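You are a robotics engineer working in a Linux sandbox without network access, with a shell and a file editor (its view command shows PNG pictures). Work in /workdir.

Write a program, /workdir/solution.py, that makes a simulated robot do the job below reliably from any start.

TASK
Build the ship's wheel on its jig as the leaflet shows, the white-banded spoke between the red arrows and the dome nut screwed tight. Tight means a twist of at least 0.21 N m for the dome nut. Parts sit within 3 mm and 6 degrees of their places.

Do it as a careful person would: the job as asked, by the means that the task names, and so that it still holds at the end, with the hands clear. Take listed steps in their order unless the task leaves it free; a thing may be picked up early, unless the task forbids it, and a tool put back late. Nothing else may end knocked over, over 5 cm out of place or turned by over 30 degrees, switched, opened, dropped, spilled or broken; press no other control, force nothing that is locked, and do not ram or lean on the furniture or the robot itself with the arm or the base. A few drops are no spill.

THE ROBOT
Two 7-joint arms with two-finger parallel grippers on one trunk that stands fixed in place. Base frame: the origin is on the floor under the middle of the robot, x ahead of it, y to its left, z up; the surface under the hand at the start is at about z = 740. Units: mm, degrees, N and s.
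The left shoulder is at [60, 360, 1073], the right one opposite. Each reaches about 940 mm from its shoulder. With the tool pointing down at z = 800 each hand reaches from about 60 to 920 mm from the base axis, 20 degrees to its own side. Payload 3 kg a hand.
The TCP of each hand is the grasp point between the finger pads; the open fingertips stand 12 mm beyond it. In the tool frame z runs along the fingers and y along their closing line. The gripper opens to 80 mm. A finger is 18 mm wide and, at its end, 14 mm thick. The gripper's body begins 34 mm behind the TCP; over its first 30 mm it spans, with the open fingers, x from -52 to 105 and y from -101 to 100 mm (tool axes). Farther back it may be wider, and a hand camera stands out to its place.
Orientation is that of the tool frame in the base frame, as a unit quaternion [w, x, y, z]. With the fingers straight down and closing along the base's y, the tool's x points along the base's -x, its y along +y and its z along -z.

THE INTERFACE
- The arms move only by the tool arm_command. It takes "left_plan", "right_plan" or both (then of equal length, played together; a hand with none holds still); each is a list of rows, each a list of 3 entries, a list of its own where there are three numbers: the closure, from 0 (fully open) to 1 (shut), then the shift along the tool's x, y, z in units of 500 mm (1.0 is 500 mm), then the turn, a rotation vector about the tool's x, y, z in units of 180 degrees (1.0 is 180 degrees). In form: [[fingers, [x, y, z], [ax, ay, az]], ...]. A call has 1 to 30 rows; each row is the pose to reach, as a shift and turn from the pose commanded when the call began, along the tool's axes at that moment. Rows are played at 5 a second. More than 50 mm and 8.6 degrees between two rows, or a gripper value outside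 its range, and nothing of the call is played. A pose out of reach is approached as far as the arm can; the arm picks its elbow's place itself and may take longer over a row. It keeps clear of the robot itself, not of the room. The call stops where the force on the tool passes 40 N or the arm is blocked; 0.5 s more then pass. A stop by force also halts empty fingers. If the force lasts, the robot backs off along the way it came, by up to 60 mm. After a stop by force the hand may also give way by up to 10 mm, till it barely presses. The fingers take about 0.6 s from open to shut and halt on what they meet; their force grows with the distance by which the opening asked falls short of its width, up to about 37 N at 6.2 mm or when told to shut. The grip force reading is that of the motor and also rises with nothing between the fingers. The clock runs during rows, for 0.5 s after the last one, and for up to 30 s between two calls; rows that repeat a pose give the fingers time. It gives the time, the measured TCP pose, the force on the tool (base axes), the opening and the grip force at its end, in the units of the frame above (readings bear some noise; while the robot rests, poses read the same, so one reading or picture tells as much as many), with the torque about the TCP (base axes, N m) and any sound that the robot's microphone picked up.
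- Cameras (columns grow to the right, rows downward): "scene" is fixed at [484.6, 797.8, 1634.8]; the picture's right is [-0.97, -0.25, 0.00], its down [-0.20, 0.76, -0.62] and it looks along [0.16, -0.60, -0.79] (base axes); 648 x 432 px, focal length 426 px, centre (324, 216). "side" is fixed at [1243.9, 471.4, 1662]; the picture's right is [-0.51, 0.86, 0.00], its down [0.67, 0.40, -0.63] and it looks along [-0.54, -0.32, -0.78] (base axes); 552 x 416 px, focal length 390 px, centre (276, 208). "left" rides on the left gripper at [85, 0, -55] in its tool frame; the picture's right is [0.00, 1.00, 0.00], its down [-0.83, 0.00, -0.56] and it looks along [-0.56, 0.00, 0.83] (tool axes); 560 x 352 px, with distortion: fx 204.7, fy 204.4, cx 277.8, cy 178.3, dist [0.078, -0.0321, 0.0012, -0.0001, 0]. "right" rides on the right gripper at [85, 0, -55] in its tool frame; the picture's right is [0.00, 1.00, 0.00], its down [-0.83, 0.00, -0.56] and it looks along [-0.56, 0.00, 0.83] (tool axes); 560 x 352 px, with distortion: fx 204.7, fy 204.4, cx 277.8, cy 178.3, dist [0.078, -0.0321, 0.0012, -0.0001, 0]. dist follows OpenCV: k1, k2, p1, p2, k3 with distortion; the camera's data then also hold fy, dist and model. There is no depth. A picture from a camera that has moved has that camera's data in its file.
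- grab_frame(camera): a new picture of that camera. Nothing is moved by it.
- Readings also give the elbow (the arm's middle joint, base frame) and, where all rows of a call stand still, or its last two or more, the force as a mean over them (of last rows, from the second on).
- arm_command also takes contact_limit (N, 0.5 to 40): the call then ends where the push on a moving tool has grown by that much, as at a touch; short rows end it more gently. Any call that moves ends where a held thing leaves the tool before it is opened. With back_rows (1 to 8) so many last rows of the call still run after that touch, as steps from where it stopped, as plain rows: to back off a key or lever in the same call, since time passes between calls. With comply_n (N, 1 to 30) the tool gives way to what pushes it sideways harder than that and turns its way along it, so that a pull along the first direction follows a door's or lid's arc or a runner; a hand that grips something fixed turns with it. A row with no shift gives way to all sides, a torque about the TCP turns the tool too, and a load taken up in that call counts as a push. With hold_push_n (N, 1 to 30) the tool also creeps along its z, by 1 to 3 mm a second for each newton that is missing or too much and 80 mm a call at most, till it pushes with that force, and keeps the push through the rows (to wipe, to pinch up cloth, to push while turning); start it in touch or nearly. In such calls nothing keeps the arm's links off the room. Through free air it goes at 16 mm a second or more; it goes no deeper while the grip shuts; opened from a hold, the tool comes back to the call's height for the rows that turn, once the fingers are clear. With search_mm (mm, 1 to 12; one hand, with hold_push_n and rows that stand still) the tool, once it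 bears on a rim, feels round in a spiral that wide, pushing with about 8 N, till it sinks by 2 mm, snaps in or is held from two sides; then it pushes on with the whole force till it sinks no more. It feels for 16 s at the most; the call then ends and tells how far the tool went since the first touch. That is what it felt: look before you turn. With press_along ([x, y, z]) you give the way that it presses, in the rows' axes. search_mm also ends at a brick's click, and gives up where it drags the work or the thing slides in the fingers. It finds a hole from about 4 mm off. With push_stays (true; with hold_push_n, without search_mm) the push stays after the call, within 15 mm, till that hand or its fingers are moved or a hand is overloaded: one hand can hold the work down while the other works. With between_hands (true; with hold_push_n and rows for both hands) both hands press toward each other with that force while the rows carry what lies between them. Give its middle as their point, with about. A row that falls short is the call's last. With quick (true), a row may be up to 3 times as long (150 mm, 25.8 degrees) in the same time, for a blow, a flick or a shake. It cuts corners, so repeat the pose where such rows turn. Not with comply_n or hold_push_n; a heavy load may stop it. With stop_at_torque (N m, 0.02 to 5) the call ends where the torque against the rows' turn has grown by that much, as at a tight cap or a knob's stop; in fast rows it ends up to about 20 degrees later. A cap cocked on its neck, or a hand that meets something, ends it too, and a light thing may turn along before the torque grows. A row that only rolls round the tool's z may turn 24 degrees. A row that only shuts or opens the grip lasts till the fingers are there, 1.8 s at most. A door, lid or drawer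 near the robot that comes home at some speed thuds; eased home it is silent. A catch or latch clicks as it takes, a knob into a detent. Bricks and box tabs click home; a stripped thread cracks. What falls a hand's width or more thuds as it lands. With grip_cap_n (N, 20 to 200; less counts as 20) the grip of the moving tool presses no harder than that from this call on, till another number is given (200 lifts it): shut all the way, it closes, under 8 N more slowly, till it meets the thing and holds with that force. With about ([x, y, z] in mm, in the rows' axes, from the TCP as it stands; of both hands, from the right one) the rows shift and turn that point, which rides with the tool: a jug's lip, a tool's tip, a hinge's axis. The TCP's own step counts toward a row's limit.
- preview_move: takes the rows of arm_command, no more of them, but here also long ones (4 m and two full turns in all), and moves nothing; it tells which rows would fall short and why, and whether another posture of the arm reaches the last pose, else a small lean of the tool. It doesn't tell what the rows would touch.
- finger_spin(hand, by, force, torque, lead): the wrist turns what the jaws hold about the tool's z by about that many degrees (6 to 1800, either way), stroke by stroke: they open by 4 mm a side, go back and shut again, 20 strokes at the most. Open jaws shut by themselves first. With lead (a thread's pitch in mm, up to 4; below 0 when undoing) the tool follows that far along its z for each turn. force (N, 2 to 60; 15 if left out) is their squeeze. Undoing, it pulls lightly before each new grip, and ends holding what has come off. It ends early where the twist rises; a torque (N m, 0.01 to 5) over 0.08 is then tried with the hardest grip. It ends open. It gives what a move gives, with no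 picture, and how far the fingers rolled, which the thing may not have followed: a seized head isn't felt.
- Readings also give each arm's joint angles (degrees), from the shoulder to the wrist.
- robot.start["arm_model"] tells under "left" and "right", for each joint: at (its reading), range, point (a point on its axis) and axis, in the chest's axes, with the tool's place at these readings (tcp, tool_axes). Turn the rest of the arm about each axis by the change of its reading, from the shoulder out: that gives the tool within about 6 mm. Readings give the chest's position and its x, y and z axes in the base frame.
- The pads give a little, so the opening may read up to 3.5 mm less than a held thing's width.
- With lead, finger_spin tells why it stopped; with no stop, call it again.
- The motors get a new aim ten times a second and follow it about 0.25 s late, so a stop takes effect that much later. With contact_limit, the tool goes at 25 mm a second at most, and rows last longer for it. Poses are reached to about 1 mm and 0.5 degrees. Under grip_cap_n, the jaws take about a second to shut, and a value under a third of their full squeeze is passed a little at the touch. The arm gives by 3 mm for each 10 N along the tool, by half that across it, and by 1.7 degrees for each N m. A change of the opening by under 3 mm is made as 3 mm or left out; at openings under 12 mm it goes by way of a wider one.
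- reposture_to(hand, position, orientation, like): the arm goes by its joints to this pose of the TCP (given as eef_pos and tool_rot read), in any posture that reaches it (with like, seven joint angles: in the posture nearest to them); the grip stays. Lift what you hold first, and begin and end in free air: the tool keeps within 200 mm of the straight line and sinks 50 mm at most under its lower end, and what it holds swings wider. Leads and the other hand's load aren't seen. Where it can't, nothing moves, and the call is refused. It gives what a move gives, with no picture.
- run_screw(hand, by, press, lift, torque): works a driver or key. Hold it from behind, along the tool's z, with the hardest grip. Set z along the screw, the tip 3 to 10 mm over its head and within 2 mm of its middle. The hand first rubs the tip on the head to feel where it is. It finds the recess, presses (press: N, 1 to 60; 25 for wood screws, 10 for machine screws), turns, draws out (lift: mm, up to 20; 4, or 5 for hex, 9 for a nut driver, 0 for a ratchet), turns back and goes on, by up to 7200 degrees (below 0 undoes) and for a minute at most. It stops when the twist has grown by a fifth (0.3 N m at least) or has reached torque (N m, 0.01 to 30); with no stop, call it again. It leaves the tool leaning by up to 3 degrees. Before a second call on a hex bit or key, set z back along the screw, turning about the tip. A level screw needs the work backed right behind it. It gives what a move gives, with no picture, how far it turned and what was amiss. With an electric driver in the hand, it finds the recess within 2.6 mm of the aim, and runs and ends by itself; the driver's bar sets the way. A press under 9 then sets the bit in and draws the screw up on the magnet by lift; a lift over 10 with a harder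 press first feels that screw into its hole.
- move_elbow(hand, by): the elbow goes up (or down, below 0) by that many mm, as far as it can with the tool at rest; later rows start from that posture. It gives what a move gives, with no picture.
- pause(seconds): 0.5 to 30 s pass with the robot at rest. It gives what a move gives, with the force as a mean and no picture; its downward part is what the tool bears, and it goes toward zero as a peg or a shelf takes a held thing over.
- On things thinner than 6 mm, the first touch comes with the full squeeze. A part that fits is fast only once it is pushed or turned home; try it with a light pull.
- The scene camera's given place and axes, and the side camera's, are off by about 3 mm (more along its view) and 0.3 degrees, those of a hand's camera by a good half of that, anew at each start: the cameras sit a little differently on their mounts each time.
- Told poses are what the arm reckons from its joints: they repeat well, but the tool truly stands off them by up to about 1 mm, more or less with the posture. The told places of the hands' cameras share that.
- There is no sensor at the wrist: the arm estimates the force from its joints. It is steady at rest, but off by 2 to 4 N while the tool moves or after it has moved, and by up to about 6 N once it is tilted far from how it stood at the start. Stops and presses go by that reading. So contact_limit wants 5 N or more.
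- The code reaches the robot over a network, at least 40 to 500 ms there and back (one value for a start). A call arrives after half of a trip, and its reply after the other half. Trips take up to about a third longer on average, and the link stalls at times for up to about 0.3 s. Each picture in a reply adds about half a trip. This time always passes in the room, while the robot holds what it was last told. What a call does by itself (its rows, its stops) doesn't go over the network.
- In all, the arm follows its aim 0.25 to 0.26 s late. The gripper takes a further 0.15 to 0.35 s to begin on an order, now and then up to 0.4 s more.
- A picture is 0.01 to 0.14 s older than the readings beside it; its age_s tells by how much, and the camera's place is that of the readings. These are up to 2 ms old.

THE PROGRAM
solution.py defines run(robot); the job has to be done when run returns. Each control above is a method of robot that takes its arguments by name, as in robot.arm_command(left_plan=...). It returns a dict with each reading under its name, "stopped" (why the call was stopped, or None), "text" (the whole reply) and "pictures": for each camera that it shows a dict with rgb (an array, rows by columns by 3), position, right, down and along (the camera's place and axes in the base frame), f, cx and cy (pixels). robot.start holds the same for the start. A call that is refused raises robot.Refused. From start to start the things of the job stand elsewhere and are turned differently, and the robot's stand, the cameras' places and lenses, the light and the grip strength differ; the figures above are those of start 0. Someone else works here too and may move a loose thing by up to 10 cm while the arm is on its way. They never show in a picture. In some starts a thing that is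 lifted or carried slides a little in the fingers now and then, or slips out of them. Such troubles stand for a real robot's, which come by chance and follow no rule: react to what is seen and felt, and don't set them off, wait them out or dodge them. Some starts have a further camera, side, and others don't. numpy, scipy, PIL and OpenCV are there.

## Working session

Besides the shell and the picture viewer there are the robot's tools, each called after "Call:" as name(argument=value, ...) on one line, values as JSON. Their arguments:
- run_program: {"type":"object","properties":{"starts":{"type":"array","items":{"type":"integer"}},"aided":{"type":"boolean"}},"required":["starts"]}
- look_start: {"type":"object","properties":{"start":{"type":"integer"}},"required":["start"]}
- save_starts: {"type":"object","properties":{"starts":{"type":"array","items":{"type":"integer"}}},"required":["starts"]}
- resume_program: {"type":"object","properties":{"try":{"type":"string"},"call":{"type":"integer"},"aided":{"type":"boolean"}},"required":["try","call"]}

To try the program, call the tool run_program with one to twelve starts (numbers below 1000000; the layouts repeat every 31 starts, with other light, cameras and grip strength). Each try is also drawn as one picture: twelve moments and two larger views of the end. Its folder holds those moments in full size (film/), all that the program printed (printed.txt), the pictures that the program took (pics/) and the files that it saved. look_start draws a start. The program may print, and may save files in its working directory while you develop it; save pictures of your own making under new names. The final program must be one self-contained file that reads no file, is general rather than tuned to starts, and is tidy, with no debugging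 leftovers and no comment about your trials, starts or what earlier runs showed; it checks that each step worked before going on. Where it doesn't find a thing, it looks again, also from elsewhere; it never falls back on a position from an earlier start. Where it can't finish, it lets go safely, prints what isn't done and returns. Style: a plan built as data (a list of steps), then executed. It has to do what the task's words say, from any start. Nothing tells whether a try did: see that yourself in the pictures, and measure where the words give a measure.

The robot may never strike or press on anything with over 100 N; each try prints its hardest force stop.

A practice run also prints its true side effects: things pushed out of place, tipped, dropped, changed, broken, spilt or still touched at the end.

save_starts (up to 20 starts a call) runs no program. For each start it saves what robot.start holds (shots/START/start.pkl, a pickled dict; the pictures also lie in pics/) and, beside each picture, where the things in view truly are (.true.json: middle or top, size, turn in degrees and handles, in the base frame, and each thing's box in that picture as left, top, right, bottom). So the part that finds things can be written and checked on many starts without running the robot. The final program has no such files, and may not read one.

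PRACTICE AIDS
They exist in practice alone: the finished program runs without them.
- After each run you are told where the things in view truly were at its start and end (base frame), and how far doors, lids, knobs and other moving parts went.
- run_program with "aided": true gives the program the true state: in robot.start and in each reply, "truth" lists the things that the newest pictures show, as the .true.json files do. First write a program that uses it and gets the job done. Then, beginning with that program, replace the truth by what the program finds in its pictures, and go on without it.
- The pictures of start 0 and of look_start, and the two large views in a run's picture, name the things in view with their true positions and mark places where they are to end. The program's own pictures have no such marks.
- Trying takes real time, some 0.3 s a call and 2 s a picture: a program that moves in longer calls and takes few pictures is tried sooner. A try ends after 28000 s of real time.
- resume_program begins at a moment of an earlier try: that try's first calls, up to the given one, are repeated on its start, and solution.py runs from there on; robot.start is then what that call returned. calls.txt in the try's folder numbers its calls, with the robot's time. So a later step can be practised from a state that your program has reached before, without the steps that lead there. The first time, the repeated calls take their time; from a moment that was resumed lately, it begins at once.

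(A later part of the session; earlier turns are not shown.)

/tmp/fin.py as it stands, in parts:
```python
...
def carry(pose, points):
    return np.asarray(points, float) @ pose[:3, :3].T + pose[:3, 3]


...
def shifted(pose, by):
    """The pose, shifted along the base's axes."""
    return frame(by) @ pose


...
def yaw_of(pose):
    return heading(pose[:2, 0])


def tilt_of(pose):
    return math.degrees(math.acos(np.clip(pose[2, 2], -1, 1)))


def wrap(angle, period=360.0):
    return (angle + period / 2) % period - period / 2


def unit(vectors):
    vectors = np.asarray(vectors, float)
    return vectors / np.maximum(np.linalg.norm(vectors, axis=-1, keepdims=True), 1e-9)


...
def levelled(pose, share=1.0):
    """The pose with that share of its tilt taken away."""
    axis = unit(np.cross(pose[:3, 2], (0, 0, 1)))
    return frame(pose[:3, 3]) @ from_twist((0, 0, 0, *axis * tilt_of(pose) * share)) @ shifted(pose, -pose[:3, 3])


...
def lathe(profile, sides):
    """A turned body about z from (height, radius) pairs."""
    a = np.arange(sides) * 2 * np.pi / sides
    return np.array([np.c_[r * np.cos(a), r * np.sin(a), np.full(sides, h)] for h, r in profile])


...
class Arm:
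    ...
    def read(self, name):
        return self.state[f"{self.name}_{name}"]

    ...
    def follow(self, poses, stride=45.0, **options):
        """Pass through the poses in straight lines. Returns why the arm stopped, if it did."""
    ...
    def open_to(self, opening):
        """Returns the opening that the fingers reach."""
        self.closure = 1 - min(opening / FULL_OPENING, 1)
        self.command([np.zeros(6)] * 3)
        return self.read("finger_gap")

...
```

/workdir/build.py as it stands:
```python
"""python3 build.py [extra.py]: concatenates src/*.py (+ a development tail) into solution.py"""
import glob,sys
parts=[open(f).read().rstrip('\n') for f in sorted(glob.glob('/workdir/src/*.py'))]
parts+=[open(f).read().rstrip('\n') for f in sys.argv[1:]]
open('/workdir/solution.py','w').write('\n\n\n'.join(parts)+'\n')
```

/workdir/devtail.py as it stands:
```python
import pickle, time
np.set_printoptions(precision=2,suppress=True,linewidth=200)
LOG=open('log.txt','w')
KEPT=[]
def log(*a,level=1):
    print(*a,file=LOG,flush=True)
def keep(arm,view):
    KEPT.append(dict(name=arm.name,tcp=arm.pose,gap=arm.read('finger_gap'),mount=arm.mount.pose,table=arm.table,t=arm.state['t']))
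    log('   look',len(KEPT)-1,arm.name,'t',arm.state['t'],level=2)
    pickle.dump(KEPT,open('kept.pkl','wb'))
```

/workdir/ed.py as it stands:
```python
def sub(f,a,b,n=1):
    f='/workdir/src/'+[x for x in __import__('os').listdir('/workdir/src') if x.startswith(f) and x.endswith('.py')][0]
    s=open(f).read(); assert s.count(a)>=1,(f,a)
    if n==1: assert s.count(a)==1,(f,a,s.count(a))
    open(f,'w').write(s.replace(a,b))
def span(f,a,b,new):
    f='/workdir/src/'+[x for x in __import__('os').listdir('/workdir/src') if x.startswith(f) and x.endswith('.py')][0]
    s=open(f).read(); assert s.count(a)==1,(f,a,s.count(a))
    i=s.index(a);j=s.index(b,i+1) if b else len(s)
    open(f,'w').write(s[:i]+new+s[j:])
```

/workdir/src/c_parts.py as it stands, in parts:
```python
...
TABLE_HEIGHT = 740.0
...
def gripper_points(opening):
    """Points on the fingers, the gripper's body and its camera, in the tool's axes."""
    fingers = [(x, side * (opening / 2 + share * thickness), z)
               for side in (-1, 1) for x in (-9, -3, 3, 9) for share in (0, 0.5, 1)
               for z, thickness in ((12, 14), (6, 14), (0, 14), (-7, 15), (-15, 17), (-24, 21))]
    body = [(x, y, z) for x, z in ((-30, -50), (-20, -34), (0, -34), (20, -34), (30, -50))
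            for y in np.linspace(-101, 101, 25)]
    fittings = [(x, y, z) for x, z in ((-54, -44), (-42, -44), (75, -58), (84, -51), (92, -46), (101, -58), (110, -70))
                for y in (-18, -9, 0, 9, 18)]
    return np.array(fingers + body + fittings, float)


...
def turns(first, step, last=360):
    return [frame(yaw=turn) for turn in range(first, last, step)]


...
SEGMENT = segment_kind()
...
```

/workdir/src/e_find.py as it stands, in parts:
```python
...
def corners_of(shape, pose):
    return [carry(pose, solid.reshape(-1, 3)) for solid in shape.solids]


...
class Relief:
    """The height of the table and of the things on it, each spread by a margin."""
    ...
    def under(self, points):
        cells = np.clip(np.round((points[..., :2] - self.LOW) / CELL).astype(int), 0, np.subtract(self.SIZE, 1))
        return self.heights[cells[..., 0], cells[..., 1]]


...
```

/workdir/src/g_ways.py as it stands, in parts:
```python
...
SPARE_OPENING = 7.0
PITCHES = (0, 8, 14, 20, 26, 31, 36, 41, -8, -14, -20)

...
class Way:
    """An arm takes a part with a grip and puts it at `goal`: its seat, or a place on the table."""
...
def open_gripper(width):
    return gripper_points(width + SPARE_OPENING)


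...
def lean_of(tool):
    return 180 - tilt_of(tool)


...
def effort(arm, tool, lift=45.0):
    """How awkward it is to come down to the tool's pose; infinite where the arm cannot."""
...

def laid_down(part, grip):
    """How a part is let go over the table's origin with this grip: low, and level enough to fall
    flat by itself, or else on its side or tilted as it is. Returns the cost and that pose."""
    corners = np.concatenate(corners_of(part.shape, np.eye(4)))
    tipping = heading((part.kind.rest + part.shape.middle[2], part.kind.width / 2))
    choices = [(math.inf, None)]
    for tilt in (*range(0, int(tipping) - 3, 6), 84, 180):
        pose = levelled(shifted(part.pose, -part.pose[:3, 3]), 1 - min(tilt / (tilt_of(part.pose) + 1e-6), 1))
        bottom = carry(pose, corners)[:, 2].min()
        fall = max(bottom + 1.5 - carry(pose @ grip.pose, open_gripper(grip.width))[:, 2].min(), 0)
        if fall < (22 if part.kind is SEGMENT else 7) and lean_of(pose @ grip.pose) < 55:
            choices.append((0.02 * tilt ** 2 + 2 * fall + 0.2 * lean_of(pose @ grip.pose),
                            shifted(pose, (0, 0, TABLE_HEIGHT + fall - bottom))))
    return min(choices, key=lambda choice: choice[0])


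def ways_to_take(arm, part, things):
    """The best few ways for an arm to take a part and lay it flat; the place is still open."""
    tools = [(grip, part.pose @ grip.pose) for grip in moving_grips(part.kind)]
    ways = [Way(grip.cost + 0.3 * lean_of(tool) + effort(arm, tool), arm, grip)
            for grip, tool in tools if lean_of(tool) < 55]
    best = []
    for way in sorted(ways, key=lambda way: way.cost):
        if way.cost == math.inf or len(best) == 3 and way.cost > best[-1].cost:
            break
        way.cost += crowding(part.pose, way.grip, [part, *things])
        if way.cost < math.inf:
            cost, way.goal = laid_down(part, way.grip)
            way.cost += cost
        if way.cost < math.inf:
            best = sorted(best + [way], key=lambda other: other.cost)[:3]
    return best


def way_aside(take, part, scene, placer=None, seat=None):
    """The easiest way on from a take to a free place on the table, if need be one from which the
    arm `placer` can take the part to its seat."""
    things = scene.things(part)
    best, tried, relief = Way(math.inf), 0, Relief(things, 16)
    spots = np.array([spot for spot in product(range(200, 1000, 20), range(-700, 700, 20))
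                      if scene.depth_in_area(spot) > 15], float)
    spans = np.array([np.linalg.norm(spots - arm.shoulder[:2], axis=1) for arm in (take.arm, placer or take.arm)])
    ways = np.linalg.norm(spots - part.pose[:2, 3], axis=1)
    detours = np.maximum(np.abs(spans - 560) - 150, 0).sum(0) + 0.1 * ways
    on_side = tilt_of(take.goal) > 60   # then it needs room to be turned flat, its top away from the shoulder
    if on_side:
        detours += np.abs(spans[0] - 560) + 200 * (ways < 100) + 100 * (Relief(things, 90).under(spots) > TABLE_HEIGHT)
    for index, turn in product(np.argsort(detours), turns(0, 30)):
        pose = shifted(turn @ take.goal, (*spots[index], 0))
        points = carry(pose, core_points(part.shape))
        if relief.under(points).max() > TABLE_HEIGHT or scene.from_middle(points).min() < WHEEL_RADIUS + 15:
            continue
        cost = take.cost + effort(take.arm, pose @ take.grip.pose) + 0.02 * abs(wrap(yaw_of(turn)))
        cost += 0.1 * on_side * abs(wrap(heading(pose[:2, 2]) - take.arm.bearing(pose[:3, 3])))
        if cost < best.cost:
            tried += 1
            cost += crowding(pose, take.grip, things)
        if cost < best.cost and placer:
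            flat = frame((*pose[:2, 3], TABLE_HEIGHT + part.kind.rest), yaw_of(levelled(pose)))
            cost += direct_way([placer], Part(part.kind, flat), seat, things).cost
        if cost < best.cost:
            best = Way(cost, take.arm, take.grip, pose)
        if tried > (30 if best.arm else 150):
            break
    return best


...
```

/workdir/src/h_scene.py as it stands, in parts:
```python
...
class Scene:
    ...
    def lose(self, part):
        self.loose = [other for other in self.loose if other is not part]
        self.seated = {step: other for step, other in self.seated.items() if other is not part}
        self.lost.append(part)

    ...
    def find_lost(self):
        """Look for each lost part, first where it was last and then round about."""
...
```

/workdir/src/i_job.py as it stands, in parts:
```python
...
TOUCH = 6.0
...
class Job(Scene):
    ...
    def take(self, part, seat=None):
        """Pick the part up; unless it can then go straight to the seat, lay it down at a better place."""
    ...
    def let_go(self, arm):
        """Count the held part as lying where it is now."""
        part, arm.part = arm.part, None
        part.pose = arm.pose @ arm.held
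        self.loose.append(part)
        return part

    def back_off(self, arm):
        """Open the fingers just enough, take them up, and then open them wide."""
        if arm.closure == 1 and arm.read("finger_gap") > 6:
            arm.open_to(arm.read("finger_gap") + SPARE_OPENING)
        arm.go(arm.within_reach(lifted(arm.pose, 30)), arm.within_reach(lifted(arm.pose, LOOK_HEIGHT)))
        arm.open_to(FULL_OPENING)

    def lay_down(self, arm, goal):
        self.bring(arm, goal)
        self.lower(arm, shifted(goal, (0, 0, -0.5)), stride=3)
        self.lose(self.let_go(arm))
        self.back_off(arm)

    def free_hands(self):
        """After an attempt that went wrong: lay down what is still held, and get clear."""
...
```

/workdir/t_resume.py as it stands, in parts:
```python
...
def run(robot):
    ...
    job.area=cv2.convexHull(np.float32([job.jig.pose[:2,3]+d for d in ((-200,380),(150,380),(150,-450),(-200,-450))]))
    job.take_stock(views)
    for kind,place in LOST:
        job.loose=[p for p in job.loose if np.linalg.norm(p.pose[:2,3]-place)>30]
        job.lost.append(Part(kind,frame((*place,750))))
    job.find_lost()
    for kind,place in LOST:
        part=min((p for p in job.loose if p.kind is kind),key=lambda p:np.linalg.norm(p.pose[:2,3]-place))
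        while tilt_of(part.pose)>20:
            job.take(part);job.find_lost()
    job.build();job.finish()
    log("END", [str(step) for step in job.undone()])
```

```bash
cd /workdir && cat > /tmp/e8.py <<'EOF'
from ed import *
span('g','def laid_down(part, grip):','def ways_to_take','''def laid_down(part, grip):
    """How a part is let go over the table's origin with this grip: low, and level enough to fall
    flat, or else on its side or tilted as it is. Returns the cost and that pose."""
    corners = np.concatenate(corners_of(part.shape, np.eye(4)))
    choices = [(math.inf, None)]
    for tilt in (*range(0, 37, 6), TOPPLING if part.kind is SEGMENT else 36, 84, 180):
        pose = levelled(shifted(part.pose, -part.pose[:3, 3]), 1 - min(tilt / (tilt_of(part.pose) + 1e-6), 1))
        bottom = carry(pose, corners)[:, 2].min()
        fall = max(bottom + 1.5 - carry(pose @ grip.pose, open_gripper(grip.width))[:, 2].min(), 0)
        if fall < 7 and lean_of(pose @ grip.pose) < 55:
            choices.append((0.02 * tilt ** 2 + 2 * fall + 0.2 * lean_of(pose @ grip.pose),
                            shifted(pose, (0, 0, TABLE_HEIGHT + fall - bottom))))
    return min(choices, key=lambda choice: choice[0])


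''')
sub('g','''PITCHES = (''','''TOPPLING = 60   # a segment on its side is set down at this tilt and then pushed over
PITCHES = (''')
span('g','''    ways = np.linalg.norm(spots - part.pose[:2, 3], axis=1)''','''        pose = shifted(turn @ take.goal''','''    ways = np.linalg.norm(spots - part.pose[:2, 3], axis=1)
    detours = 0.05 * np.maximum(np.abs(spans - 560) - 150, 0).sum(0) + 0.005 * ways
    on_side = tilt_of(take.goal) > 45   # then it needs room to be turned flat, its top away from the shoulder
    if on_side:
        detours += 0.1 * np.abs(spans[0] - 560) + 15 * (ways < 100) + 15 * (Relief(things, 90).under(spots) > TABLE_HEIGHT)
    for index, turn in product(np.argsort(detours), turns(0, 30)):
        if take.cost + detours[index] > best.cost or tried > (30 if best.arm else 150):
            break
''')
sub('g','''        cost = take.cost + effort(take.arm, pose @ take.grip.pose) + 0.02 * abs(wrap(yaw_of(turn)))
''','''        cost = take.cost + detours[index] + effort(take.arm, pose @ take.grip.pose) + 0.02 * abs(wrap(yaw_of(turn)))
''')
sub('g','''            best = Way(cost, take.arm, take.grip, pose)
        if tried > (30 if best.arm else 150):
            break
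''','''            best = Way(cost, take.arm, take.grip, pose)
''')
sub('c','''    return np.array(fingers + body + fittings, float)''','''    wrist = lathe([(z, 60) for z in (-120, -180, -240)], 8).reshape(-1, 3)
    return np.r_[fingers, body, fittings, wrist]''')
sub('c','''"""Points on the fingers, the gripper's body and its camera, in the tool's axes."""''','''"""Points on the fingers, the gripper's body, its camera and the wrist, in the tool's axes."""''')
sub('i','''        self.lose(self.let_go(arm))
        self.back_off(arm)

    def free_hands''','''        part = self.let_go(arm)
        self.lose(part)
        if part.kind is SEGMENT and 45 < tilt_of(goal) < TOPPLING + 5:
            arm.open_to(arm.read("finger_gap") + SPARE_OPENING)
            arm.follow([shifted(arm.pose, -35 * unit(goal[:3, 2] * (1, 1, 0)))], stride=4, contact_limit=TOUCH)
        self.back_off(arm)

    def free_hands''')
s=open('t_resume.py').read()
s=s.replace('''        while tilt_of(part.pose)>20:
            job.take(part);job.find_lost()
''','''        for _ in range(5):
            if tilt_of(part.pose)<20: break
            try: job.take(part)
            except Trouble as t: log("TROUBLE",t);job.free_hands()
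            job.find_lost()
''')
open('t_resume.py','w').write(s)
EOF
python3 /tmp/e8.py && python3 build.py devtail.py && (python3 p4.py 2 | cut -c1-190 > /tmp/o0 & python3 p4.py 1 | cut -c1-190 > /tmp/o1; wait; cat /tmp/o0 /tmp/o1 | awk '{n=gsub(/\(.[lr].,/,"&"); print n, $0}' | sort -n | tail -4; grep segment /tmp/o0; grep -c none /tmp/o0 /tmp/o1; grep -v final /tmp/o0 /tmp/o1)
```

```text
4 segment 90 [587. 395.] [('l', 98, ([660.0, 320.0], 60, 0), '3s'), ('l', 96, ([600.0, 400.0], 60, 0), '4s'), ('l', 98, ([660.0, 320.0], 60, 0), '3s'), ('l', 96, ([600.0, 400.0], 60, 0), '4s')
4 segment 90 [651. 305.] [('l', 97, ([600.0, 400.0], 60, 0), '5s'), ('l', 98, ([660.0, 320.0], 60, 0), '3s'), ('l', 97, ([600.0, 400.0], 60, 0), '3s'), ('l', 98, ([660.0, 320.0], 60, 0), '3s')
4 segment 90 [683. 340.] [('l', 99, ([600.0, 400.0], 60, 0), '3s'), ('l', 101, ([680.0, 340.0], 60, 0), '3s'), ('l', 99, ([600.0, 400.0], 60, 0), '3s'), ('l', 101, ([680.0, 340.0], 60, 0), '3s
4 segment 90 [693. 334.] [('l', 104, ([600.0, 400.0], 60, 0), '3s'), ('l', 106, ([680.0, 340.0], 60, 0), '3s'), ('l', 101, ([600.0, 400.0], 60, 0), '3s'), ('l', 106, ([680.0, 340.0], 60, 0), '
segment 90 [566. 345.] [('l', 106, ([660.0, 380.0], 60, 0), '3s'), ('l', 106, ([560.0, 320.0], 60, 0), '3s'), ('l', 101, ([640.0, 380.0], 60, 0), '3s'), ('l', 105, ([560.0, 320.0], 60, 0), '
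segment 90 [572. 348.] [('l', 108, ([680.0, 360.0], 60, 0), '3s'), ('l', 107, ([580.0, 320.0], 60, 0), '3s'), ('l', 107, ([660.0, 380.0], 60, 0), '3s'), ('l', 107, ([580.0, 320.0], 60, 0), '
segment 90 [551. 402.] [('l', 103, ([620.0, 320.0], 60, 0), '3s'), ('l', 108, ([560.0, 400.0], 60, 0), '3s'), ('l', 102, ([620.0, 320.0], 60, 0), '3s'), ('l', 108, ([560.0, 400.0], 60, 0), '
segment 90 [587. 395.] [('l', 98, ([660.0, 320.0], 60, 0), '3s'), ('l', 96, ([600.0, 400.0], 60, 0), '4s'), ('l', 98, ([660.0, 320.0], 60, 0), '3s'), ('l', 96, ([600.0, 400.0], 60, 0), '4s')
segment 90 [524. 369.] [('l', 97, ([620.0, 340.0], 60, 0), '3s'), ('l', 105, ([720.0, 340.0], 60, 0), '3s'), ('l', 95, ([620.0, 380.0], 60, 0), '3s'), ('l', 105, ([540.0, 320.0], 60, 0), '3s
segment 90 [450.  -7.] [('l', 97, ([620.0, 320.0], 60, 0), '5s'), ('l', 101, ([560.0, 400.0], 60, 0), '3s'), ('l', 94, ([620.0, 320.0], 60, 0), '3s'), ('l', 101, ([560.0, 400.0], 60, 0), '3s
/tmp/o0:0
/tmp/o1:0
/tmp/o0:[635.  70.]
/tmp/o0:segment 90 [566. 345.] [('l', 106, ([660.0, 380.0], 60, 0), '3s'), ('l', 106, ([560.0, 320.0], 60, 0), '3s'), ('l', 101, ([640.0, 380.0], 60, 0), '3s'), ('l', 105, ([560.0, 320.0], 60, 0), '
/tmp/o0:segment 90 [572. 348.] [('l', 108, ([680.0, 360.0], 60, 0), '3s'), ('l', 107, ([580.0, 320.0], 60, 0), '3s'), ('l', 107, ([660.0, 380.0], 60, 0), '3s'), ('l', 107, ([580.0, 320.0], 60, 0), '
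/tmp/o0:segment 90 [551. 402.] [('l', 103, ([620.0, 320.0], 60, 0), '3s'), ('l', 108, ([560.0, 400.0], 60, 0), '3s'), ('l', 102, ([620.0, 320.0], 60, 0), '3s'), ('l', 108, ([560.0, 400.0], 60, 0), '
/tmp/o0:segment 90 [587. 395.] [('l', 98, ([660.0, 320.0], 60, 0), '3s'), ('l', 96, ([600.0, 400.0], 60, 0), '4s'), ('l', 98, ([660.0, 320.0], 60, 0), '3s'), ('l', 96, ([600.0, 400.0], 60, 0), '4s')
/tmp/o0:segment 90 [524. 369.] [('l', 97, ([620.0, 340.0], 60, 0), '3s'), ('l', 105, ([720.0, 340.0], 60, 0), '3s'), ('l', 95, ([620.0, 380.0], 60, 0), '3s'), ('l', 105, ([540.0, 320.0], 60, 0), '3s
/tmp/o0:segment 90 [450.  -7.] [('l', 97, ([620.0, 320.0], 60, 0), '5s'), ('l', 101, ([560.0, 400.0], 60, 0), '3s'), ('l', 94, ([620.0, 320.0], 60, 0), '3s'), ('l', 101, ([560.0, 400.0], 60, 0), '3s
/tmp/o1:[635.  70.]
/tmp/o1:segment 90 [454. 169.] [('l', 104, ([620.0, 340.0], 60, 0), '5s'), ('l', 108, ([720.0, 340.0], 60, 0), '3s'), ('l', 99, ([620.0, 340.0], 60, 0), '3s'), ('l', 108, ([720.0, 340.0], 60, 0), '3
/tmp/o1:segment 90 [479. 294.] [('l', 104, ([620.0, 320.0], 60, 0), '3s'), ('l', 108, ([560.0, 400.0], 60, 0), '3s'), ('l', 102, ([620.0, 320.0], 60, 0), '3s'), ('l', 108, ([560.0, 400.0], 60, 0), '
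/tmp/o1:segment 90 [693. 334.] [('l', 104, ([600.0, 400.0], 60, 0), '3s'), ('l', 106, ([680.0, 340.0], 60, 0), '3s'), ('l', 101, ([600.0, 400.0], 60, 0), '3s'), ('l', 106, ([680.0, 340.0], 60, 0), '
/tmp/o1:segment 90 [651. 305.] [('l', 97, ([600.0, 400.0], 60, 0), '5s'), ('l', 98, ([660.0, 320.0], 60, 0), '3s'), ('l', 97, ([600.0, 400.0], 60, 0), '3s'), ('l', 98, ([660.0, 320.0], 60, 0), '3s')
/tmp/o1:segment 90 [442. 191.] [('l', 100, ([620.0, 320.0], 60, 0), '5s'), ('l', 102, ([560.0, 400.0], 60, 0), '3s'), ('l', 95, ([620.0, 320.0], 60, 0), '3s'), ('l', 102, ([560.0, 400.0], 60, 0), '3
/tmp/o1:segment 90 [683. 340.] [('l', 99, ([600.0, 400.0], 60, 0), '3s'), ('l', 101, ([680.0, 340.0], 60, 0), '3s'), ('l', 99, ([600.0, 400.0], 60, 0), '3s'), ('l', 101, ([680.0, 340.0], 60, 0), '3s
```

```bash
cd /workdir; ls; wc -l src/*.py; cat t_resume.py; cat final.py
```

```text
L
R
build.py
c1.py
c2.py
c3.py
c4.py
c5.py
cal.py
cal_models.py
callat.py
d1.py
d10.py
d11.py
d12.py
d13.py
d14.py
d15.py
d2.py
d3.py
d4.py
d5.py
d6.py
d7.py
d8.py
d9.py
dev.py
devtail.py
dims.pkl
ed.py
final.py
geo.py
h1.py
k1.py
k2.py
k3.py
lay0.pkl
lay1.pkl
lib_dev.py
log.txt
mont.py
o0.txt
o1.txt
p1.py
p2.py
p3.py
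p4.py
p5.py
pics
runs
shots
solution.py
src
src_old
start0
t_drop.py
t_drop2.py
t_grip.py
t_hand.py
t_nut.py
t_plan.py
t_resume.py
t_small.py
t_survey.py
up.py
v
   87 src/a_head.py
   94 src/b_shape.py
  224 src/c_parts.py
  176 src/d_view.py
  323 src/e_find.py
  183 src/f_arm.py
  214 src/g_ways.py
  271 src/h_scene.py
  350 src/i_job.py
 1922 total
JIG_AT=%JIG%
NSEATED=%N%
LOST=%LOST%
STOP=%STOP%
if STOP: del PLAN[STOP:]
def run(robot):
    job=Job(robot)
    job.jig=Body(frame((*JIG_AT,752)),shape=JIG)
    for step in PLAN[:NSEATED]:
        if step.action=='seat': job.seated[step]=Part(step.kind,job.nominal_seat(step))
        if step.action=='check': job.passed.add(step)
    views=[]
    for arm in job.arms:
        arm.open_to(80)
        job.use(arm)
        vs=[job.view_from(arm,(*job.jig.pose[:2,3],TRAVEL_HEIGHT),arm.side*yaw) for yaw in (45,-45,-135,-205)]
        arm.mount.sigma[:]=(2,2,2,.3,.3,.3)
        jig=Body(job.jig.pose,(3,3,0,0,0,1),JIG)
        fit(vs,[jig],list(job.seated.values()))
        arm.mount.sigma[:]=0
        job.jig=Body(jig.pose,shape=JIG)
        own=vs+job.overview(arm)
        arm.table=table_tint(own)
        for v in own: v.table=arm.table
        views+=own
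    for step in job.seated: job.seated[step].pose=job.nominal_seat(step)
    job.area=cv2.convexHull(np.float32([job.jig.pose[:2,3]+d for d in ((-200,380),(150,380),(150,-450),(-200,-450))]))
    job.take_stock(views)
    for kind,place in LOST:
        job.loose=[p for p in job.loose if np.linalg.norm(p.pose[:2,3]-place)>30]
        job.lost.append(Part(kind,frame((*place,750))))
    job.find_lost()
    for kind,place in LOST:
        part=min((p for p in job.loose if p.kind is kind),key=lambda p:np.linalg.norm(p.pose[:2,3]-place))
        for _ in range(5):
            if tilt_of(part.pose)<20: break
            try: job.take(part)
            except Trouble as t: log("TROUBLE",t);job.free_hands()
            job.find_lost()
    job.build();job.finish()
    log("END", [str(step) for step in job.undone()])
"""Builds the final solution.py (no logging) and lints it."""
import glob,re,ast,sys,collections
parts=[open(f).read().rstrip('\n') for f in sorted(glob.glob('/workdir/src/*.py'))]
s='\n\n\n'.join(parts)+'\n'
s=''.join(l for l in s.splitlines(True) if not re.match(r' *(log|keep)\(',l))
out=sys.argv[1] if len(sys.argv)>1 else '/workdir/solution.py'
open(out,'w').write(s)
t=ast.parse(s)
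loads=collections.Counter([n.id for n in ast.walk(t) if isinstance(n,ast.Name) and isinstance(n.ctx,ast.Load)]+[n.attr for n in ast.walk(t) if isinstance(n,ast.Attribute) and isinstance(n.ctx,ast.Load)])
for n in ast.walk(t):
    if isinstance(n,(ast.FunctionDef,ast.ClassDef)) and not loads[n.name] and not n.name.startswith('__'): print('unused def',n.name)
    if isinstance(n,ast.Attribute) and isinstance(n.ctx,ast.Store) and not loads[n.attr]: print('unused attr',n.attr,n.lineno)
    if isinstance(n,ast.FunctionDef):
        L={m.id for m in ast.walk(n) if isinstance(m,ast.Name) and isinstance(m.ctx,ast.Load)}
        for m in ast.walk(n):
            if isinstance(m,ast.Name) and isinstance(m.ctx,ast.Store) and m.id not in L and m.id!='_': print('unused local',n.name,m.id)
        for a in n.args.args:
            if a.arg not in L and a.arg!='self': print('unused arg',n.name,a.arg)
for n in t.body:
    if isinstance(n,ast.Assign):
        for m in ast.walk(n):
            if isinstance(m,ast.Name) and isinstance(m.ctx,ast.Store) and not loads[m.id]: print('unused const',m.id)
    if isinstance(n,(ast.Import,ast.ImportFrom)):
        for a in n.names:
            if not loads[a.asname or a.name]: print('unused import',a.name)
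for i,l in enumerate(s.splitlines(),1):
    if len(l)>120: print('long',i,len(l),l.strip()[:70])
print(len(s.splitlines()),'lines')
```

```bash
cd /workdir; cat src/a_head.py src/b_shape.py src/c_parts.py
```

```text
"""Build the ship's wheel on its jig in the order of the leaflet.

Every part is found and measured with the hand cameras by fitting a model of its edges to the
pictures. It is measured again in the fingers, lowered into its seat under a force limit, and
checked in a new picture before the next step begins.
"""
import math
from collections import Counter
from dataclasses import dataclass
from functools import lru_cache
from itertools import product

import cv2
import numpy as np
from scipy.ndimage import maximum_filter1d
from scipy.optimize import linear_sum_assignment
from scipy.spatial.transform import Rotation


# ---------------------------------------------------------------------------------------------
# Poses (4 x 4 matrices; mm and degrees)

def frame(place=(0, 0, 0), yaw=0.0, pitch=0.0, roll=0.0):
    pose = np.eye(4)
    pose[:3, :3] = Rotation.from_euler("ZYX", [yaw, pitch, roll], degrees=True).as_matrix()
    pose[:3, 3] = place
    return pose


def inverse(pose):
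    back = np.eye(4)
    back[:3, :3] = pose[:3, :3].T
    back[:3, 3] = -pose[:3, :3].T @ pose[:3, 3]
    return back


def carry(pose, points):
    return np.asarray(points, float) @ pose[:3, :3].T + pose[:3, 3]


def from_twist(twist):
    """A pose from three shifts and a rotation vector."""
    pose = np.eye(4)
    pose[:3, :3] = cv2.Rodrigues(np.radians(np.asarray(twist[3:], float)))[0]
    pose[:3, 3] = twist[:3]
    return pose


def to_twist(pose):
    return np.r_[pose[:3, 3], Rotation.from_matrix(pose[:3, :3]).as_rotvec(degrees=True)]


def shifted(pose, by):
    """The pose, shifted along the base's axes."""
    return frame(by) @ pose


def heading(way):
    return math.degrees(math.atan2(way[1], way[0]))


def yaw_of(pose):
    return heading(pose[:2, 0])


def tilt_of(pose):
    return math.degrees(math.acos(np.clip(pose[2, 2], -1, 1)))


def wrap(angle, period=360.0):
    return (angle + period / 2) % period - period / 2


def unit(vectors):
    vectors = np.asarray(vectors, float)
    return vectors / np.maximum(np.linalg.norm(vectors, axis=-1, keepdims=True), 1e-9)


def apart(a, b):
    """The level distance between two poses."""
    return float(np.linalg.norm(a[:2, 3] - b[:2, 3]))


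def levelled(pose, share=1.0):
    """The pose with that share of its tilt taken away."""
    axis = unit(np.cross(pose[:3, 2], (0, 0, 1)))
    return frame(pose[:3, 3]) @ from_twist((0, 0, 0, *axis * tilt_of(pose) * share)) @ shifted(pose, -pose[:3, 3])
# ---------------------------------------------------------------------------------------------
# Shapes: each body is a loft, an array (ring, corner, xyz) of anticlockwise rings

def prism(outline, low, high):
    return np.array([[(x, y, z) for x, y in outline] for z in (low, high)], float)


def rectangle(x0, x1, y0, y1):
    return [(x0, y0), (x1, y0), (x1, y1), (x0, y1)]


def lathe(profile, sides):
    """A turned body about z from (height, radius) pairs."""
    a = np.arange(sides) * 2 * np.pi / sides
    return np.array([np.c_[r * np.cos(a), r * np.sin(a), np.full(sides, h)] for h, r in profile])


def along_x(loft):
    return loft[..., [2, 0, 1]]


def ring_of(loft, count, first=0.0):
    return [carry(frame(yaw=first + 360 * k / count), loft) for k in range(count)]


def sections(loft):
    return [loft[k:k + 2] for k in range(len(loft) - 1)]


def face_normals(loft):
    after = np.roll(loft, -1, axis=1)
    side = unit(np.cross(after[1:] - loft[:-1], loft[1:] - after[:-1]))
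    return side, unit(np.cross(loft[-1], after[-1]).sum(0))


def loft_edges(loft):
    """Rows of start, end and the normals of the two faces that meet there."""
    side, cap = face_normals(loft)
    caps = np.broadcast_to(cap, (1,) + loft.shape[1:])
    rings = np.stack([loft, np.roll(loft, -1, axis=1), np.r_[-caps, side], np.r_[side, caps]], 2)
    ribs = np.stack([loft[:-1], loft[1:], np.roll(side, 1, axis=1), side], 2)
    return np.r_[rings.reshape(-1, 4, 3), ribs.reshape(-1, 4, 3)]


class Shape:
    """Points along the edges of a thing, and convex solids that tell what it hides."""

    def __init__(self, lofts, solids, spacing=1.5, counts=None):
        edges = np.concatenate([loft_edges(loft) for loft in lofts])
        length = np.linalg.norm(edges[:, 1] - edges[:, 0], axis=1)
        self.counts = np.maximum(np.round(length / spacing), 1).astype(int) if counts is None else counts
        index = np.repeat(np.arange(len(edges)), self.counts)
        share = np.concatenate([(np.arange(n) + 0.5) / n for n in self.counts])
        start, end, self.normal_a, self.normal_b = edges[index].transpose(1, 0, 2)
        self.points = start + (end - start) * share[:, None]
        self.tangents = unit(end - start)
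        self.lengths = (length / self.counts)[index]
        self.creased = (self.normal_a * self.normal_b).sum(1) < math.cos(math.radians(50))
        self.solids = solids
        planes = []
        for solid in solids:
            side, cap = face_normals(solid)
            normals = np.r_[side.reshape(-1, 3), [cap, -cap]]
            through = np.r_[solid[:-1].reshape(-1, 3), solid[[-1, 0], 0]]
            planes.append(np.c_[normals, (normals * through).sum(1)])
        self.first_plane = np.cumsum([0] + [len(p) for p in planes[:-1]])
        self.planes = np.concatenate(planes)
        self.lows, self.highs = (np.array([end(solid, axis=(0, 1)) for solid in solids]) for end in (np.min, np.max))
        corners = np.concatenate([solid.reshape(-1, 3) for solid in solids])
        self.middle = (corners.min(0) + corners.max(0)) / 2
        self.radius = np.linalg.norm(corners - self.middle, axis=1).max()

    def distance(self, points):
        """About how far the nearest of the points (own axes) lies outside the solids."""
        points = points[np.linalg.norm(points - self.middle, axis=1) < self.radius + 20]
        from_planes = np.maximum.reduceat(points @ self.planes[:, :3].T - self.planes[:, 3], self.first_plane, axis=1)
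        from_boxes = np.maximum(self.lows - points[:, None], points[:, None] - self.highs).max(2)
        return float(np.maximum(from_planes, from_boxes).min(initial=20))

    def hides(self, eye, points, margin=-0.25):
        """Which of the points (own axes) lie behind or in the solids, grown by the margin."""
        rays = points - eye
        nearest = np.clip(rays @ (self.middle - eye) / (rays * rays).sum(1), 0, 1)
        hidden = np.linalg.norm(eye + rays * nearest[:, None] - self.middle, axis=1) < self.radius + 3
        if hidden.any():
            slope = rays[hidden] @ self.planes[:, :3].T
            slope[np.abs(slope) < 1e-9] = 1e-9
            cut = (self.planes[:, 3] + margin - self.planes[:, :3] @ eye) / slope
            enter = np.maximum.reduceat(np.where(slope < 0, cut, 0.0), self.first_plane, axis=1)
            leave = np.minimum.reduceat(np.where(slope > 0, cut, 1.0), self.first_plane, axis=1)
            hidden[hidden] = (np.maximum(enter, 0) < np.minimum(leave, 1)).any(1)
        return hidden


# ---------------------------------------------------------------------------------------------
# The parts of the kit and the robot's fingers

TABLE_HEIGHT = 740.0
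JIG_THICKNESS = 12.0
JIG_RADIUS = 157.4
STUD_HEIGHT = 52.0
THREAD_PITCH = 1.5
RIM_RADIUS = 119.6
WHEEL_RADIUS = 195.0
LEAFLET_LEAN = math.tan(math.radians(30))
PIXEL_MIDDLE = 0.5


def jig_shape():
    pegs = []
    for y in (12.0, -12.0):
        peg = np.r_[prism(rectangle(135, 146.7, y - 5, y + 5), 0, 12.2),
                    prism(rectangle(137.3, 144.4, y - 2.7, y + 2.7), 0, 15)[1:]]
        pegs += ring_of(peg, 8)
    marks = [prism(outline, 0, 0.05) for outline in (
        rectangle(50.3, 100, -5.8, 5.8),
        [(142.3, 22.5), (155, 42), (129.6, 42)], [(142.3, -22.5), (129.6, -42), (155, -42)])]
    post = [prism(rectangle(-6.5, 6.5, -6.5, 6.5), 0, 17.7), lathe([(17.7, 4.7), (STUD_HEIGHT, 4.7)], 16)]
    disc = lathe([(-JIG_THICKNESS, JIG_RADIUS), (0, JIG_RADIUS)], 96)
    return Shape(pegs + marks + post + [disc], pegs + post + [disc[:, ::4]])


def hub_shape():
    spread = math.radians(13.1)
    wedge = [(17.9, 0)] + [(41.8 * math.cos(a), 41.8 * math.sin(a)) for a in np.linspace(-spread, spread, 4)]
    wedges = ring_of(prism(wedge, 4, 15.8), 8, 22.5)
    disc, boss = lathe([(0, 42.2), (4, 42.2)], 48), lathe([(4, 13.65), (35.2, 13.65)], 24)
    return Shape(wedges + [disc, boss, hub_bore()], wedges + [disc[:, ::2], boss])


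def hub_bore():
    return prism(rectangle(-6.9, 6.9, -6.9, 6.9), 35.2, 35.25)


def spoke_shape(banded):
    """x runs from the tenon to the handle; the origin is the middle of the notched block."""
    half = [(-14.9, -10.8), (-4.7, -10.8), (-4.7, -5.2), (4.7, -5.2), (4.7, -10.8), (14.9, -10.8)]
    block = prism(half + [(-x, -y) for x, y in half], -10.7, 10.7)
    boxes = [prism(rectangle(*box), -10.7, 10.7)
             for box in ((-14.9, -4.7, -10.8, 10.8), (-4.7, 4.7, -5.2, 5.2), (4.7, 14.9, -10.8, 10.8))]
    tenon = prism([(-103.9, -4), (-99.9, -5.8), (-73.6, -5.8), (-73.6, 5.8), (-99.9, 5.8), (-103.9, 4)], -5.8, 5.2)
    shaft = [(-73.6, 5.8), (-70.3, 7), (-67.1, 5.4), (-60.8, 5.45), (-46.7, 7.5), (-38.6, 8),
             (-24.7, 5.8), (-21, 8), (-18.1, 6), (-14.9, 6.2)]
    if banded:
        shaft[4:6] = (-52, 6.7), (-51.9, 9.8), (-30.6, 9.8), (-30.5, 6.7)
    handle = [(14.9, 6), (30.1, 6), (33.1, 8.5), (35.6, 6.4), (49.3, 8.4), (59.9, 9.8), (69, 8.3),
              (73.2, 4.6), (75, 0.8)]
    turned = [along_x(lathe(profile, 24)) for profile in (shaft, handle)]
    return Shape([block, tenon] + turned, boxes + [tenon] + [s for t in turned for s in sections(t[:, ::3])])


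def segment_shape():
    """x points away from the wheel's middle."""
    half, gap = math.radians(22.5), 11.7
    radial, across = np.array([math.cos(half), math.sin(half)]), np.array([math.sin(half), -math.cos(half)])

    def arc(radius):
        end = half - math.asin(gap / radius)
        return [(radius * math.cos(a) - RIM_RADIUS, radius * math.sin(a)) for a in np.linspace(-end, end, 9)]

    outer, inner = arc(RIM_RADIUS + 12.85), arc(RIM_RADIUS - 12.85)
    tenon = [tuple(radial * (RIM_RADIUS + r) + across * off - (RIM_RADIUS, 0))
             for r, off in ((3.7, gap), (3.7, 6.6), (-3.7, 6.6), (-3.7, gap))]
    mirrored = [(x, -y) for x, y in tenon[::-1]]
    pieces = [[inner[k], outer[k], outer[k + 2], inner[k + 2]] for k in range(0, 8, 2)] + [tenon, mirrored]
    return Shape([prism(outer + tenon + inner[::-1] + mirrored, -9.7, 9.7)], [prism(p, -9.7, 9.7) for p in pieces])


def cap_shape():
    body = lathe([(0, 43.2), (1.7, 43.2), (5, 18.4), (22.3, 18.3)], 48)
    return Shape([body, lathe([(22.3, 5.4), (22.35, 5.4)], 16)], sections(body[:, ::2]))


def nut_shape():
    hexagon = ring_of(lathe([(0, 16), (13.6, 16)], 6), 1, 30)[0]
    dome = lathe([(13.6, 12.5)] + [(14.5 + 12.2 * math.sin(a), 12.5 * math.cos(a))
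                                   for a in np.radians([0, 17, 34, 51, 68, 85])], 24)
    return Shape([hexagon, dome], [hexagon, dome[:, ::2]])


def leaflet_shape():
    """The board and the stand behind it; the origin is the middle of its foot, x points back."""
    outlines = [[(x, 0), (x + 19, 0), (x + 19, (x + 19) / LEAFLET_LEAN), (x, x / LEAFLET_LEAN + 1)]
                for x in range(0, 152, 19)]
    slices = [carry(frame(roll=90), prism(outline, -212, 212)) for outline in outlines]
    return Shape(slices, slices, spacing=100)


def leaflet_marks():
    """Points on the leaflet's lower pictures and on the blank paper between them."""
    pictures = [(y + 15 * dy, up + 15 * dup) for dy, dup in product((-1, 0, 1), repeat=2)
                for y, up in ((150, 40), (25, 52), (-125, 50), (150, 130), (50, 130), (-50, 130), (-150, 125))]
    paper = [(y, up) for up in (22, 40, 58, 76) for y in (206, 92, 82, -35, -50, -70, -86, -165, -180, -200)]
    paper += [(y, up) for up in (115, 135, 155) for y in (205, 194, 106, 94, 6, -6, -94, -206)]
    return [carry(frame(pitch=30), [(0, y, up) for y, up in points]) for points in (pictures, paper)]


def finger_shape(opening):
    """Both fingers and the front of the gripper's body, in the tool's axes."""
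    y = opening / 2
    pad = prism(rectangle(-9, 9, y, y + 14), -12, 12)
    shank = np.array([[(u, v, z) for u, v in rectangle(-w, w, y + near, y + far)]
                      for z, w, near, far in ((-45, 11, 3, 28), (-10, 9, 3, 15))], float)
    bodies = ring_of(pad, 2) + ring_of(shank, 2) + [prism(rectangle(-30, 22, -100, 100), -90, -45)]
    return Shape(bodies, bodies, spacing=20)


def gripper_points(opening):
    """Points on the fingers, the gripper's body, its camera and the wrist, in the tool's axes."""
    fingers = [(x, side * (opening / 2 + share * thickness), z)
               for side in (-1, 1) for x in (-9, -3, 3, 9) for share in (0, 0.5, 1)
               for z, thickness in ((12, 14), (6, 14), (0, 14), (-7, 15), (-15, 17), (-24, 21))]
    body = [(x, y, z) for x, z in ((-30, -50), (-20, -34), (0, -34), (20, -34), (30, -50))
            for y in np.linspace(-101, 101, 25)]
    fittings = [(x, y, z) for x, z in ((-54, -44), (-42, -44), (75, -58), (84, -51), (92, -46), (101, -58), (110, -70))
                for y in (-18, -9, 0, 9, 18)]
    wrist = lathe([(z, 60) for z in (-120, -180, -240)], 8).reshape(-1, 3)
    return np.r_[fingers, body, fittings, wrist]


@dataclass(frozen=True, eq=False)
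class Hold:
    """A place at which a part can be taken, however it lies."""
    pose: np.ndarray   # the fingers close along its y
    width: float
    depths: tuple      # by which the fingertips may pass it
    cost: float = 0.0
    pitches: tuple = tuple(range(0, 360, 15))


@dataclass(frozen=True, eq=False)
class Kind:
    name: str
    shape: Shape
    stuff: str      # "wood" or "brass"
    rest: float     # height of its origin over what it lies on
    period: float   # it fits the same after this turn about its z; 0 if it fits at any turn
    width: float    # between the fingers, when it is taken to its seat
    ledge: float    # height, from its origin, of what then lies under the fingertips
    aims: list      # poses at which the fingers then take it, closing along y
    stages: list    # heights over its seat: it is lined up at the first of a pair and lowered to the second
    nudges: tuple   # (x, y, turn) by which the aim is varied where it does not go in at once
    holds: list
    lies: list      # (pitch, roll) with which it may come to lie after a fall
    twins: list     # changes of its pose that its colour alone does not tell


def turns(first, step, last=360):
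    return [frame(yaw=turn) for turn in range(first, last, step)]


def on_rim(angle):
    return frame(yaw=angle) @ frame((RIM_RADIUS, 0, 0))


def along_rim(angle):
    return inverse(on_rim(0)) @ on_rim(angle)


def spoke_kind(name, banded):
    holds = [Hold(frame(roll=roll), 21.5, (8, 4, 0, -3)) for roll in (0, 90)]
    holds += [Hold(frame((-88, 0, 0), roll=roll), 11.3, (7, 3), 16) for roll in (0, 90)]
    holds += [Hold(frame((x, 0, 0), roll=roll), width, (8, 5.5, 3), cost) for roll in range(0, 180, 10)
              for x, width, cost in ((-41, 19.6 if banded else 15.8, 5), (59, 19.6, 12))]
    holds += [Hold(frame(yaw=90), 29.8, (-9,), 10, tuple(a for a in range(0, 360, 5) if 30 <= a % 90 <= 60))]
    twins = [end @ frame(roll=roll) for end in (np.eye(4), frame((-29, 0, 0), 180)) for roll in range(0, 180, 30)]
    nudges = tuple((-0.3, -0.37 * turn, turn) for turn in (0, 0, 0.6, -0.6, 1.2, -1.2))
    return Kind(name, spoke_shape(banded), "wood", 11, 360, 21.6, -11, turns(0, 180), [(15, -0.5)], nudges,
                holds, [(0, 0)], twins)


def segment_kind():
    aims = [along_rim(angle) @ turn for angle in (0, 6, -6) for turn in turns(90, 180)]
    holds = [Hold(along_rim(angle) @ frame(yaw=90, roll=roll), 25.7 + abs(roll) / 5, (7, 3, -1),
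                  abs(angle) / 2 + abs(roll)) for angle in (0, 6, -6, 12, -12) for roll in (0, 8, -8, 15, -15)]
    holds += [Hold(along_rim(angle) @ frame(roll=90), 19.4, (8, 3, -2), abs(angle) / 2) for angle in (0, 10, -10)]
    twins = [end @ frame(pitch=pitch) for end in (np.eye(4), frame((-3, 0, 0), 180)) for pitch in (0, 25, -25)]
    wider = ((0, 1.4, 0), (0, -1.4, 0), (0, 0, 1.2), (0, 0, -1.2))
    return Kind("segment", segment_shape(), "wood", 10, 360, 25.7, -10, aims, [(25, -0.5)],
                NUDGES[:6] + wider, holds, [(0, 0), (90, 0), (-90, 0)], twins)


def round_holds(height, width, depths):
    return [Hold(frame((0, 0, height)) @ turn, width, depths) for turn in turns(0, 30, 180)]


def nut_kind():
    holds = [Hold(frame((0, 0, 7), turn), 27.7, (8, 4, 1)) for turn in (30, 90, 150)]
    holds += [Hold(frame((0, 0, 7), turn), 32, (8, 5.5, 3), 8) for turn in (0, 60, 120)]
    holds += [Hold(frame((0, 0, 17), turn), 24.4, (2.8, 1.5), 20, (180,)) for turn in range(0, 180, 15)]
    holds += [Hold(frame((0, 0, 13.3), roll=90), 26.7, (8, 4, 1), 12)]
    return Kind("dome nut", nut_shape(), "brass", 0, 0, 27.7, 0, turns(30, 60), [(17, 8.5)], NUDGES[:6],
                holds, [(0, 0), (45, 0), (90, 0), (125, 0)], turns(0, 20, 60))


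NUDGES = ((0, 0, 0), (0, 0, 0), (-0.7, 0, 0), (0.7, 0, 0), (0, 0.7, 0), (0, -0.7, 0),
          (-0.8, 0.8, 0), (0.8, -0.8, 0), (-0.8, -0.8, 0), (0.8, 0.8, 0))

JIG = jig_shape()
LEAFLET = leaflet_shape()
BORE = Shape([hub_bore()], [hub_bore()], spacing=0.8)
SPOKE, KING = SPOKES = spoke_kind("spoke", False), spoke_kind("white-banded spoke", True)
SEGMENT = segment_kind()
HUB = Kind("hub", hub_shape(), "brass", 0, 90, 27.3, 15.8, turns(0, 30), [(56, 24), (21, -0.5)], NUDGES,
           round_holds(27, 27.3, (7, 3, -1)), [(0, 0), (30, 0)], turns(0, 15, 45))
CAP = Kind("cap", cap_shape(), "brass", 0, 0, 36.8, 5, turns(0, 30), [(40, -0.5)], NUDGES,
           round_holds(14, 36.8, (6, 2, -2)), [(0, 0), (30, 0)], [np.eye(4)])
NUT = nut_kind()


@dataclass(eq=False)
class Part:
    kind: Kind
    pose: np.ndarray

    @property
    def shape(self):
        return self.kind.shape
```

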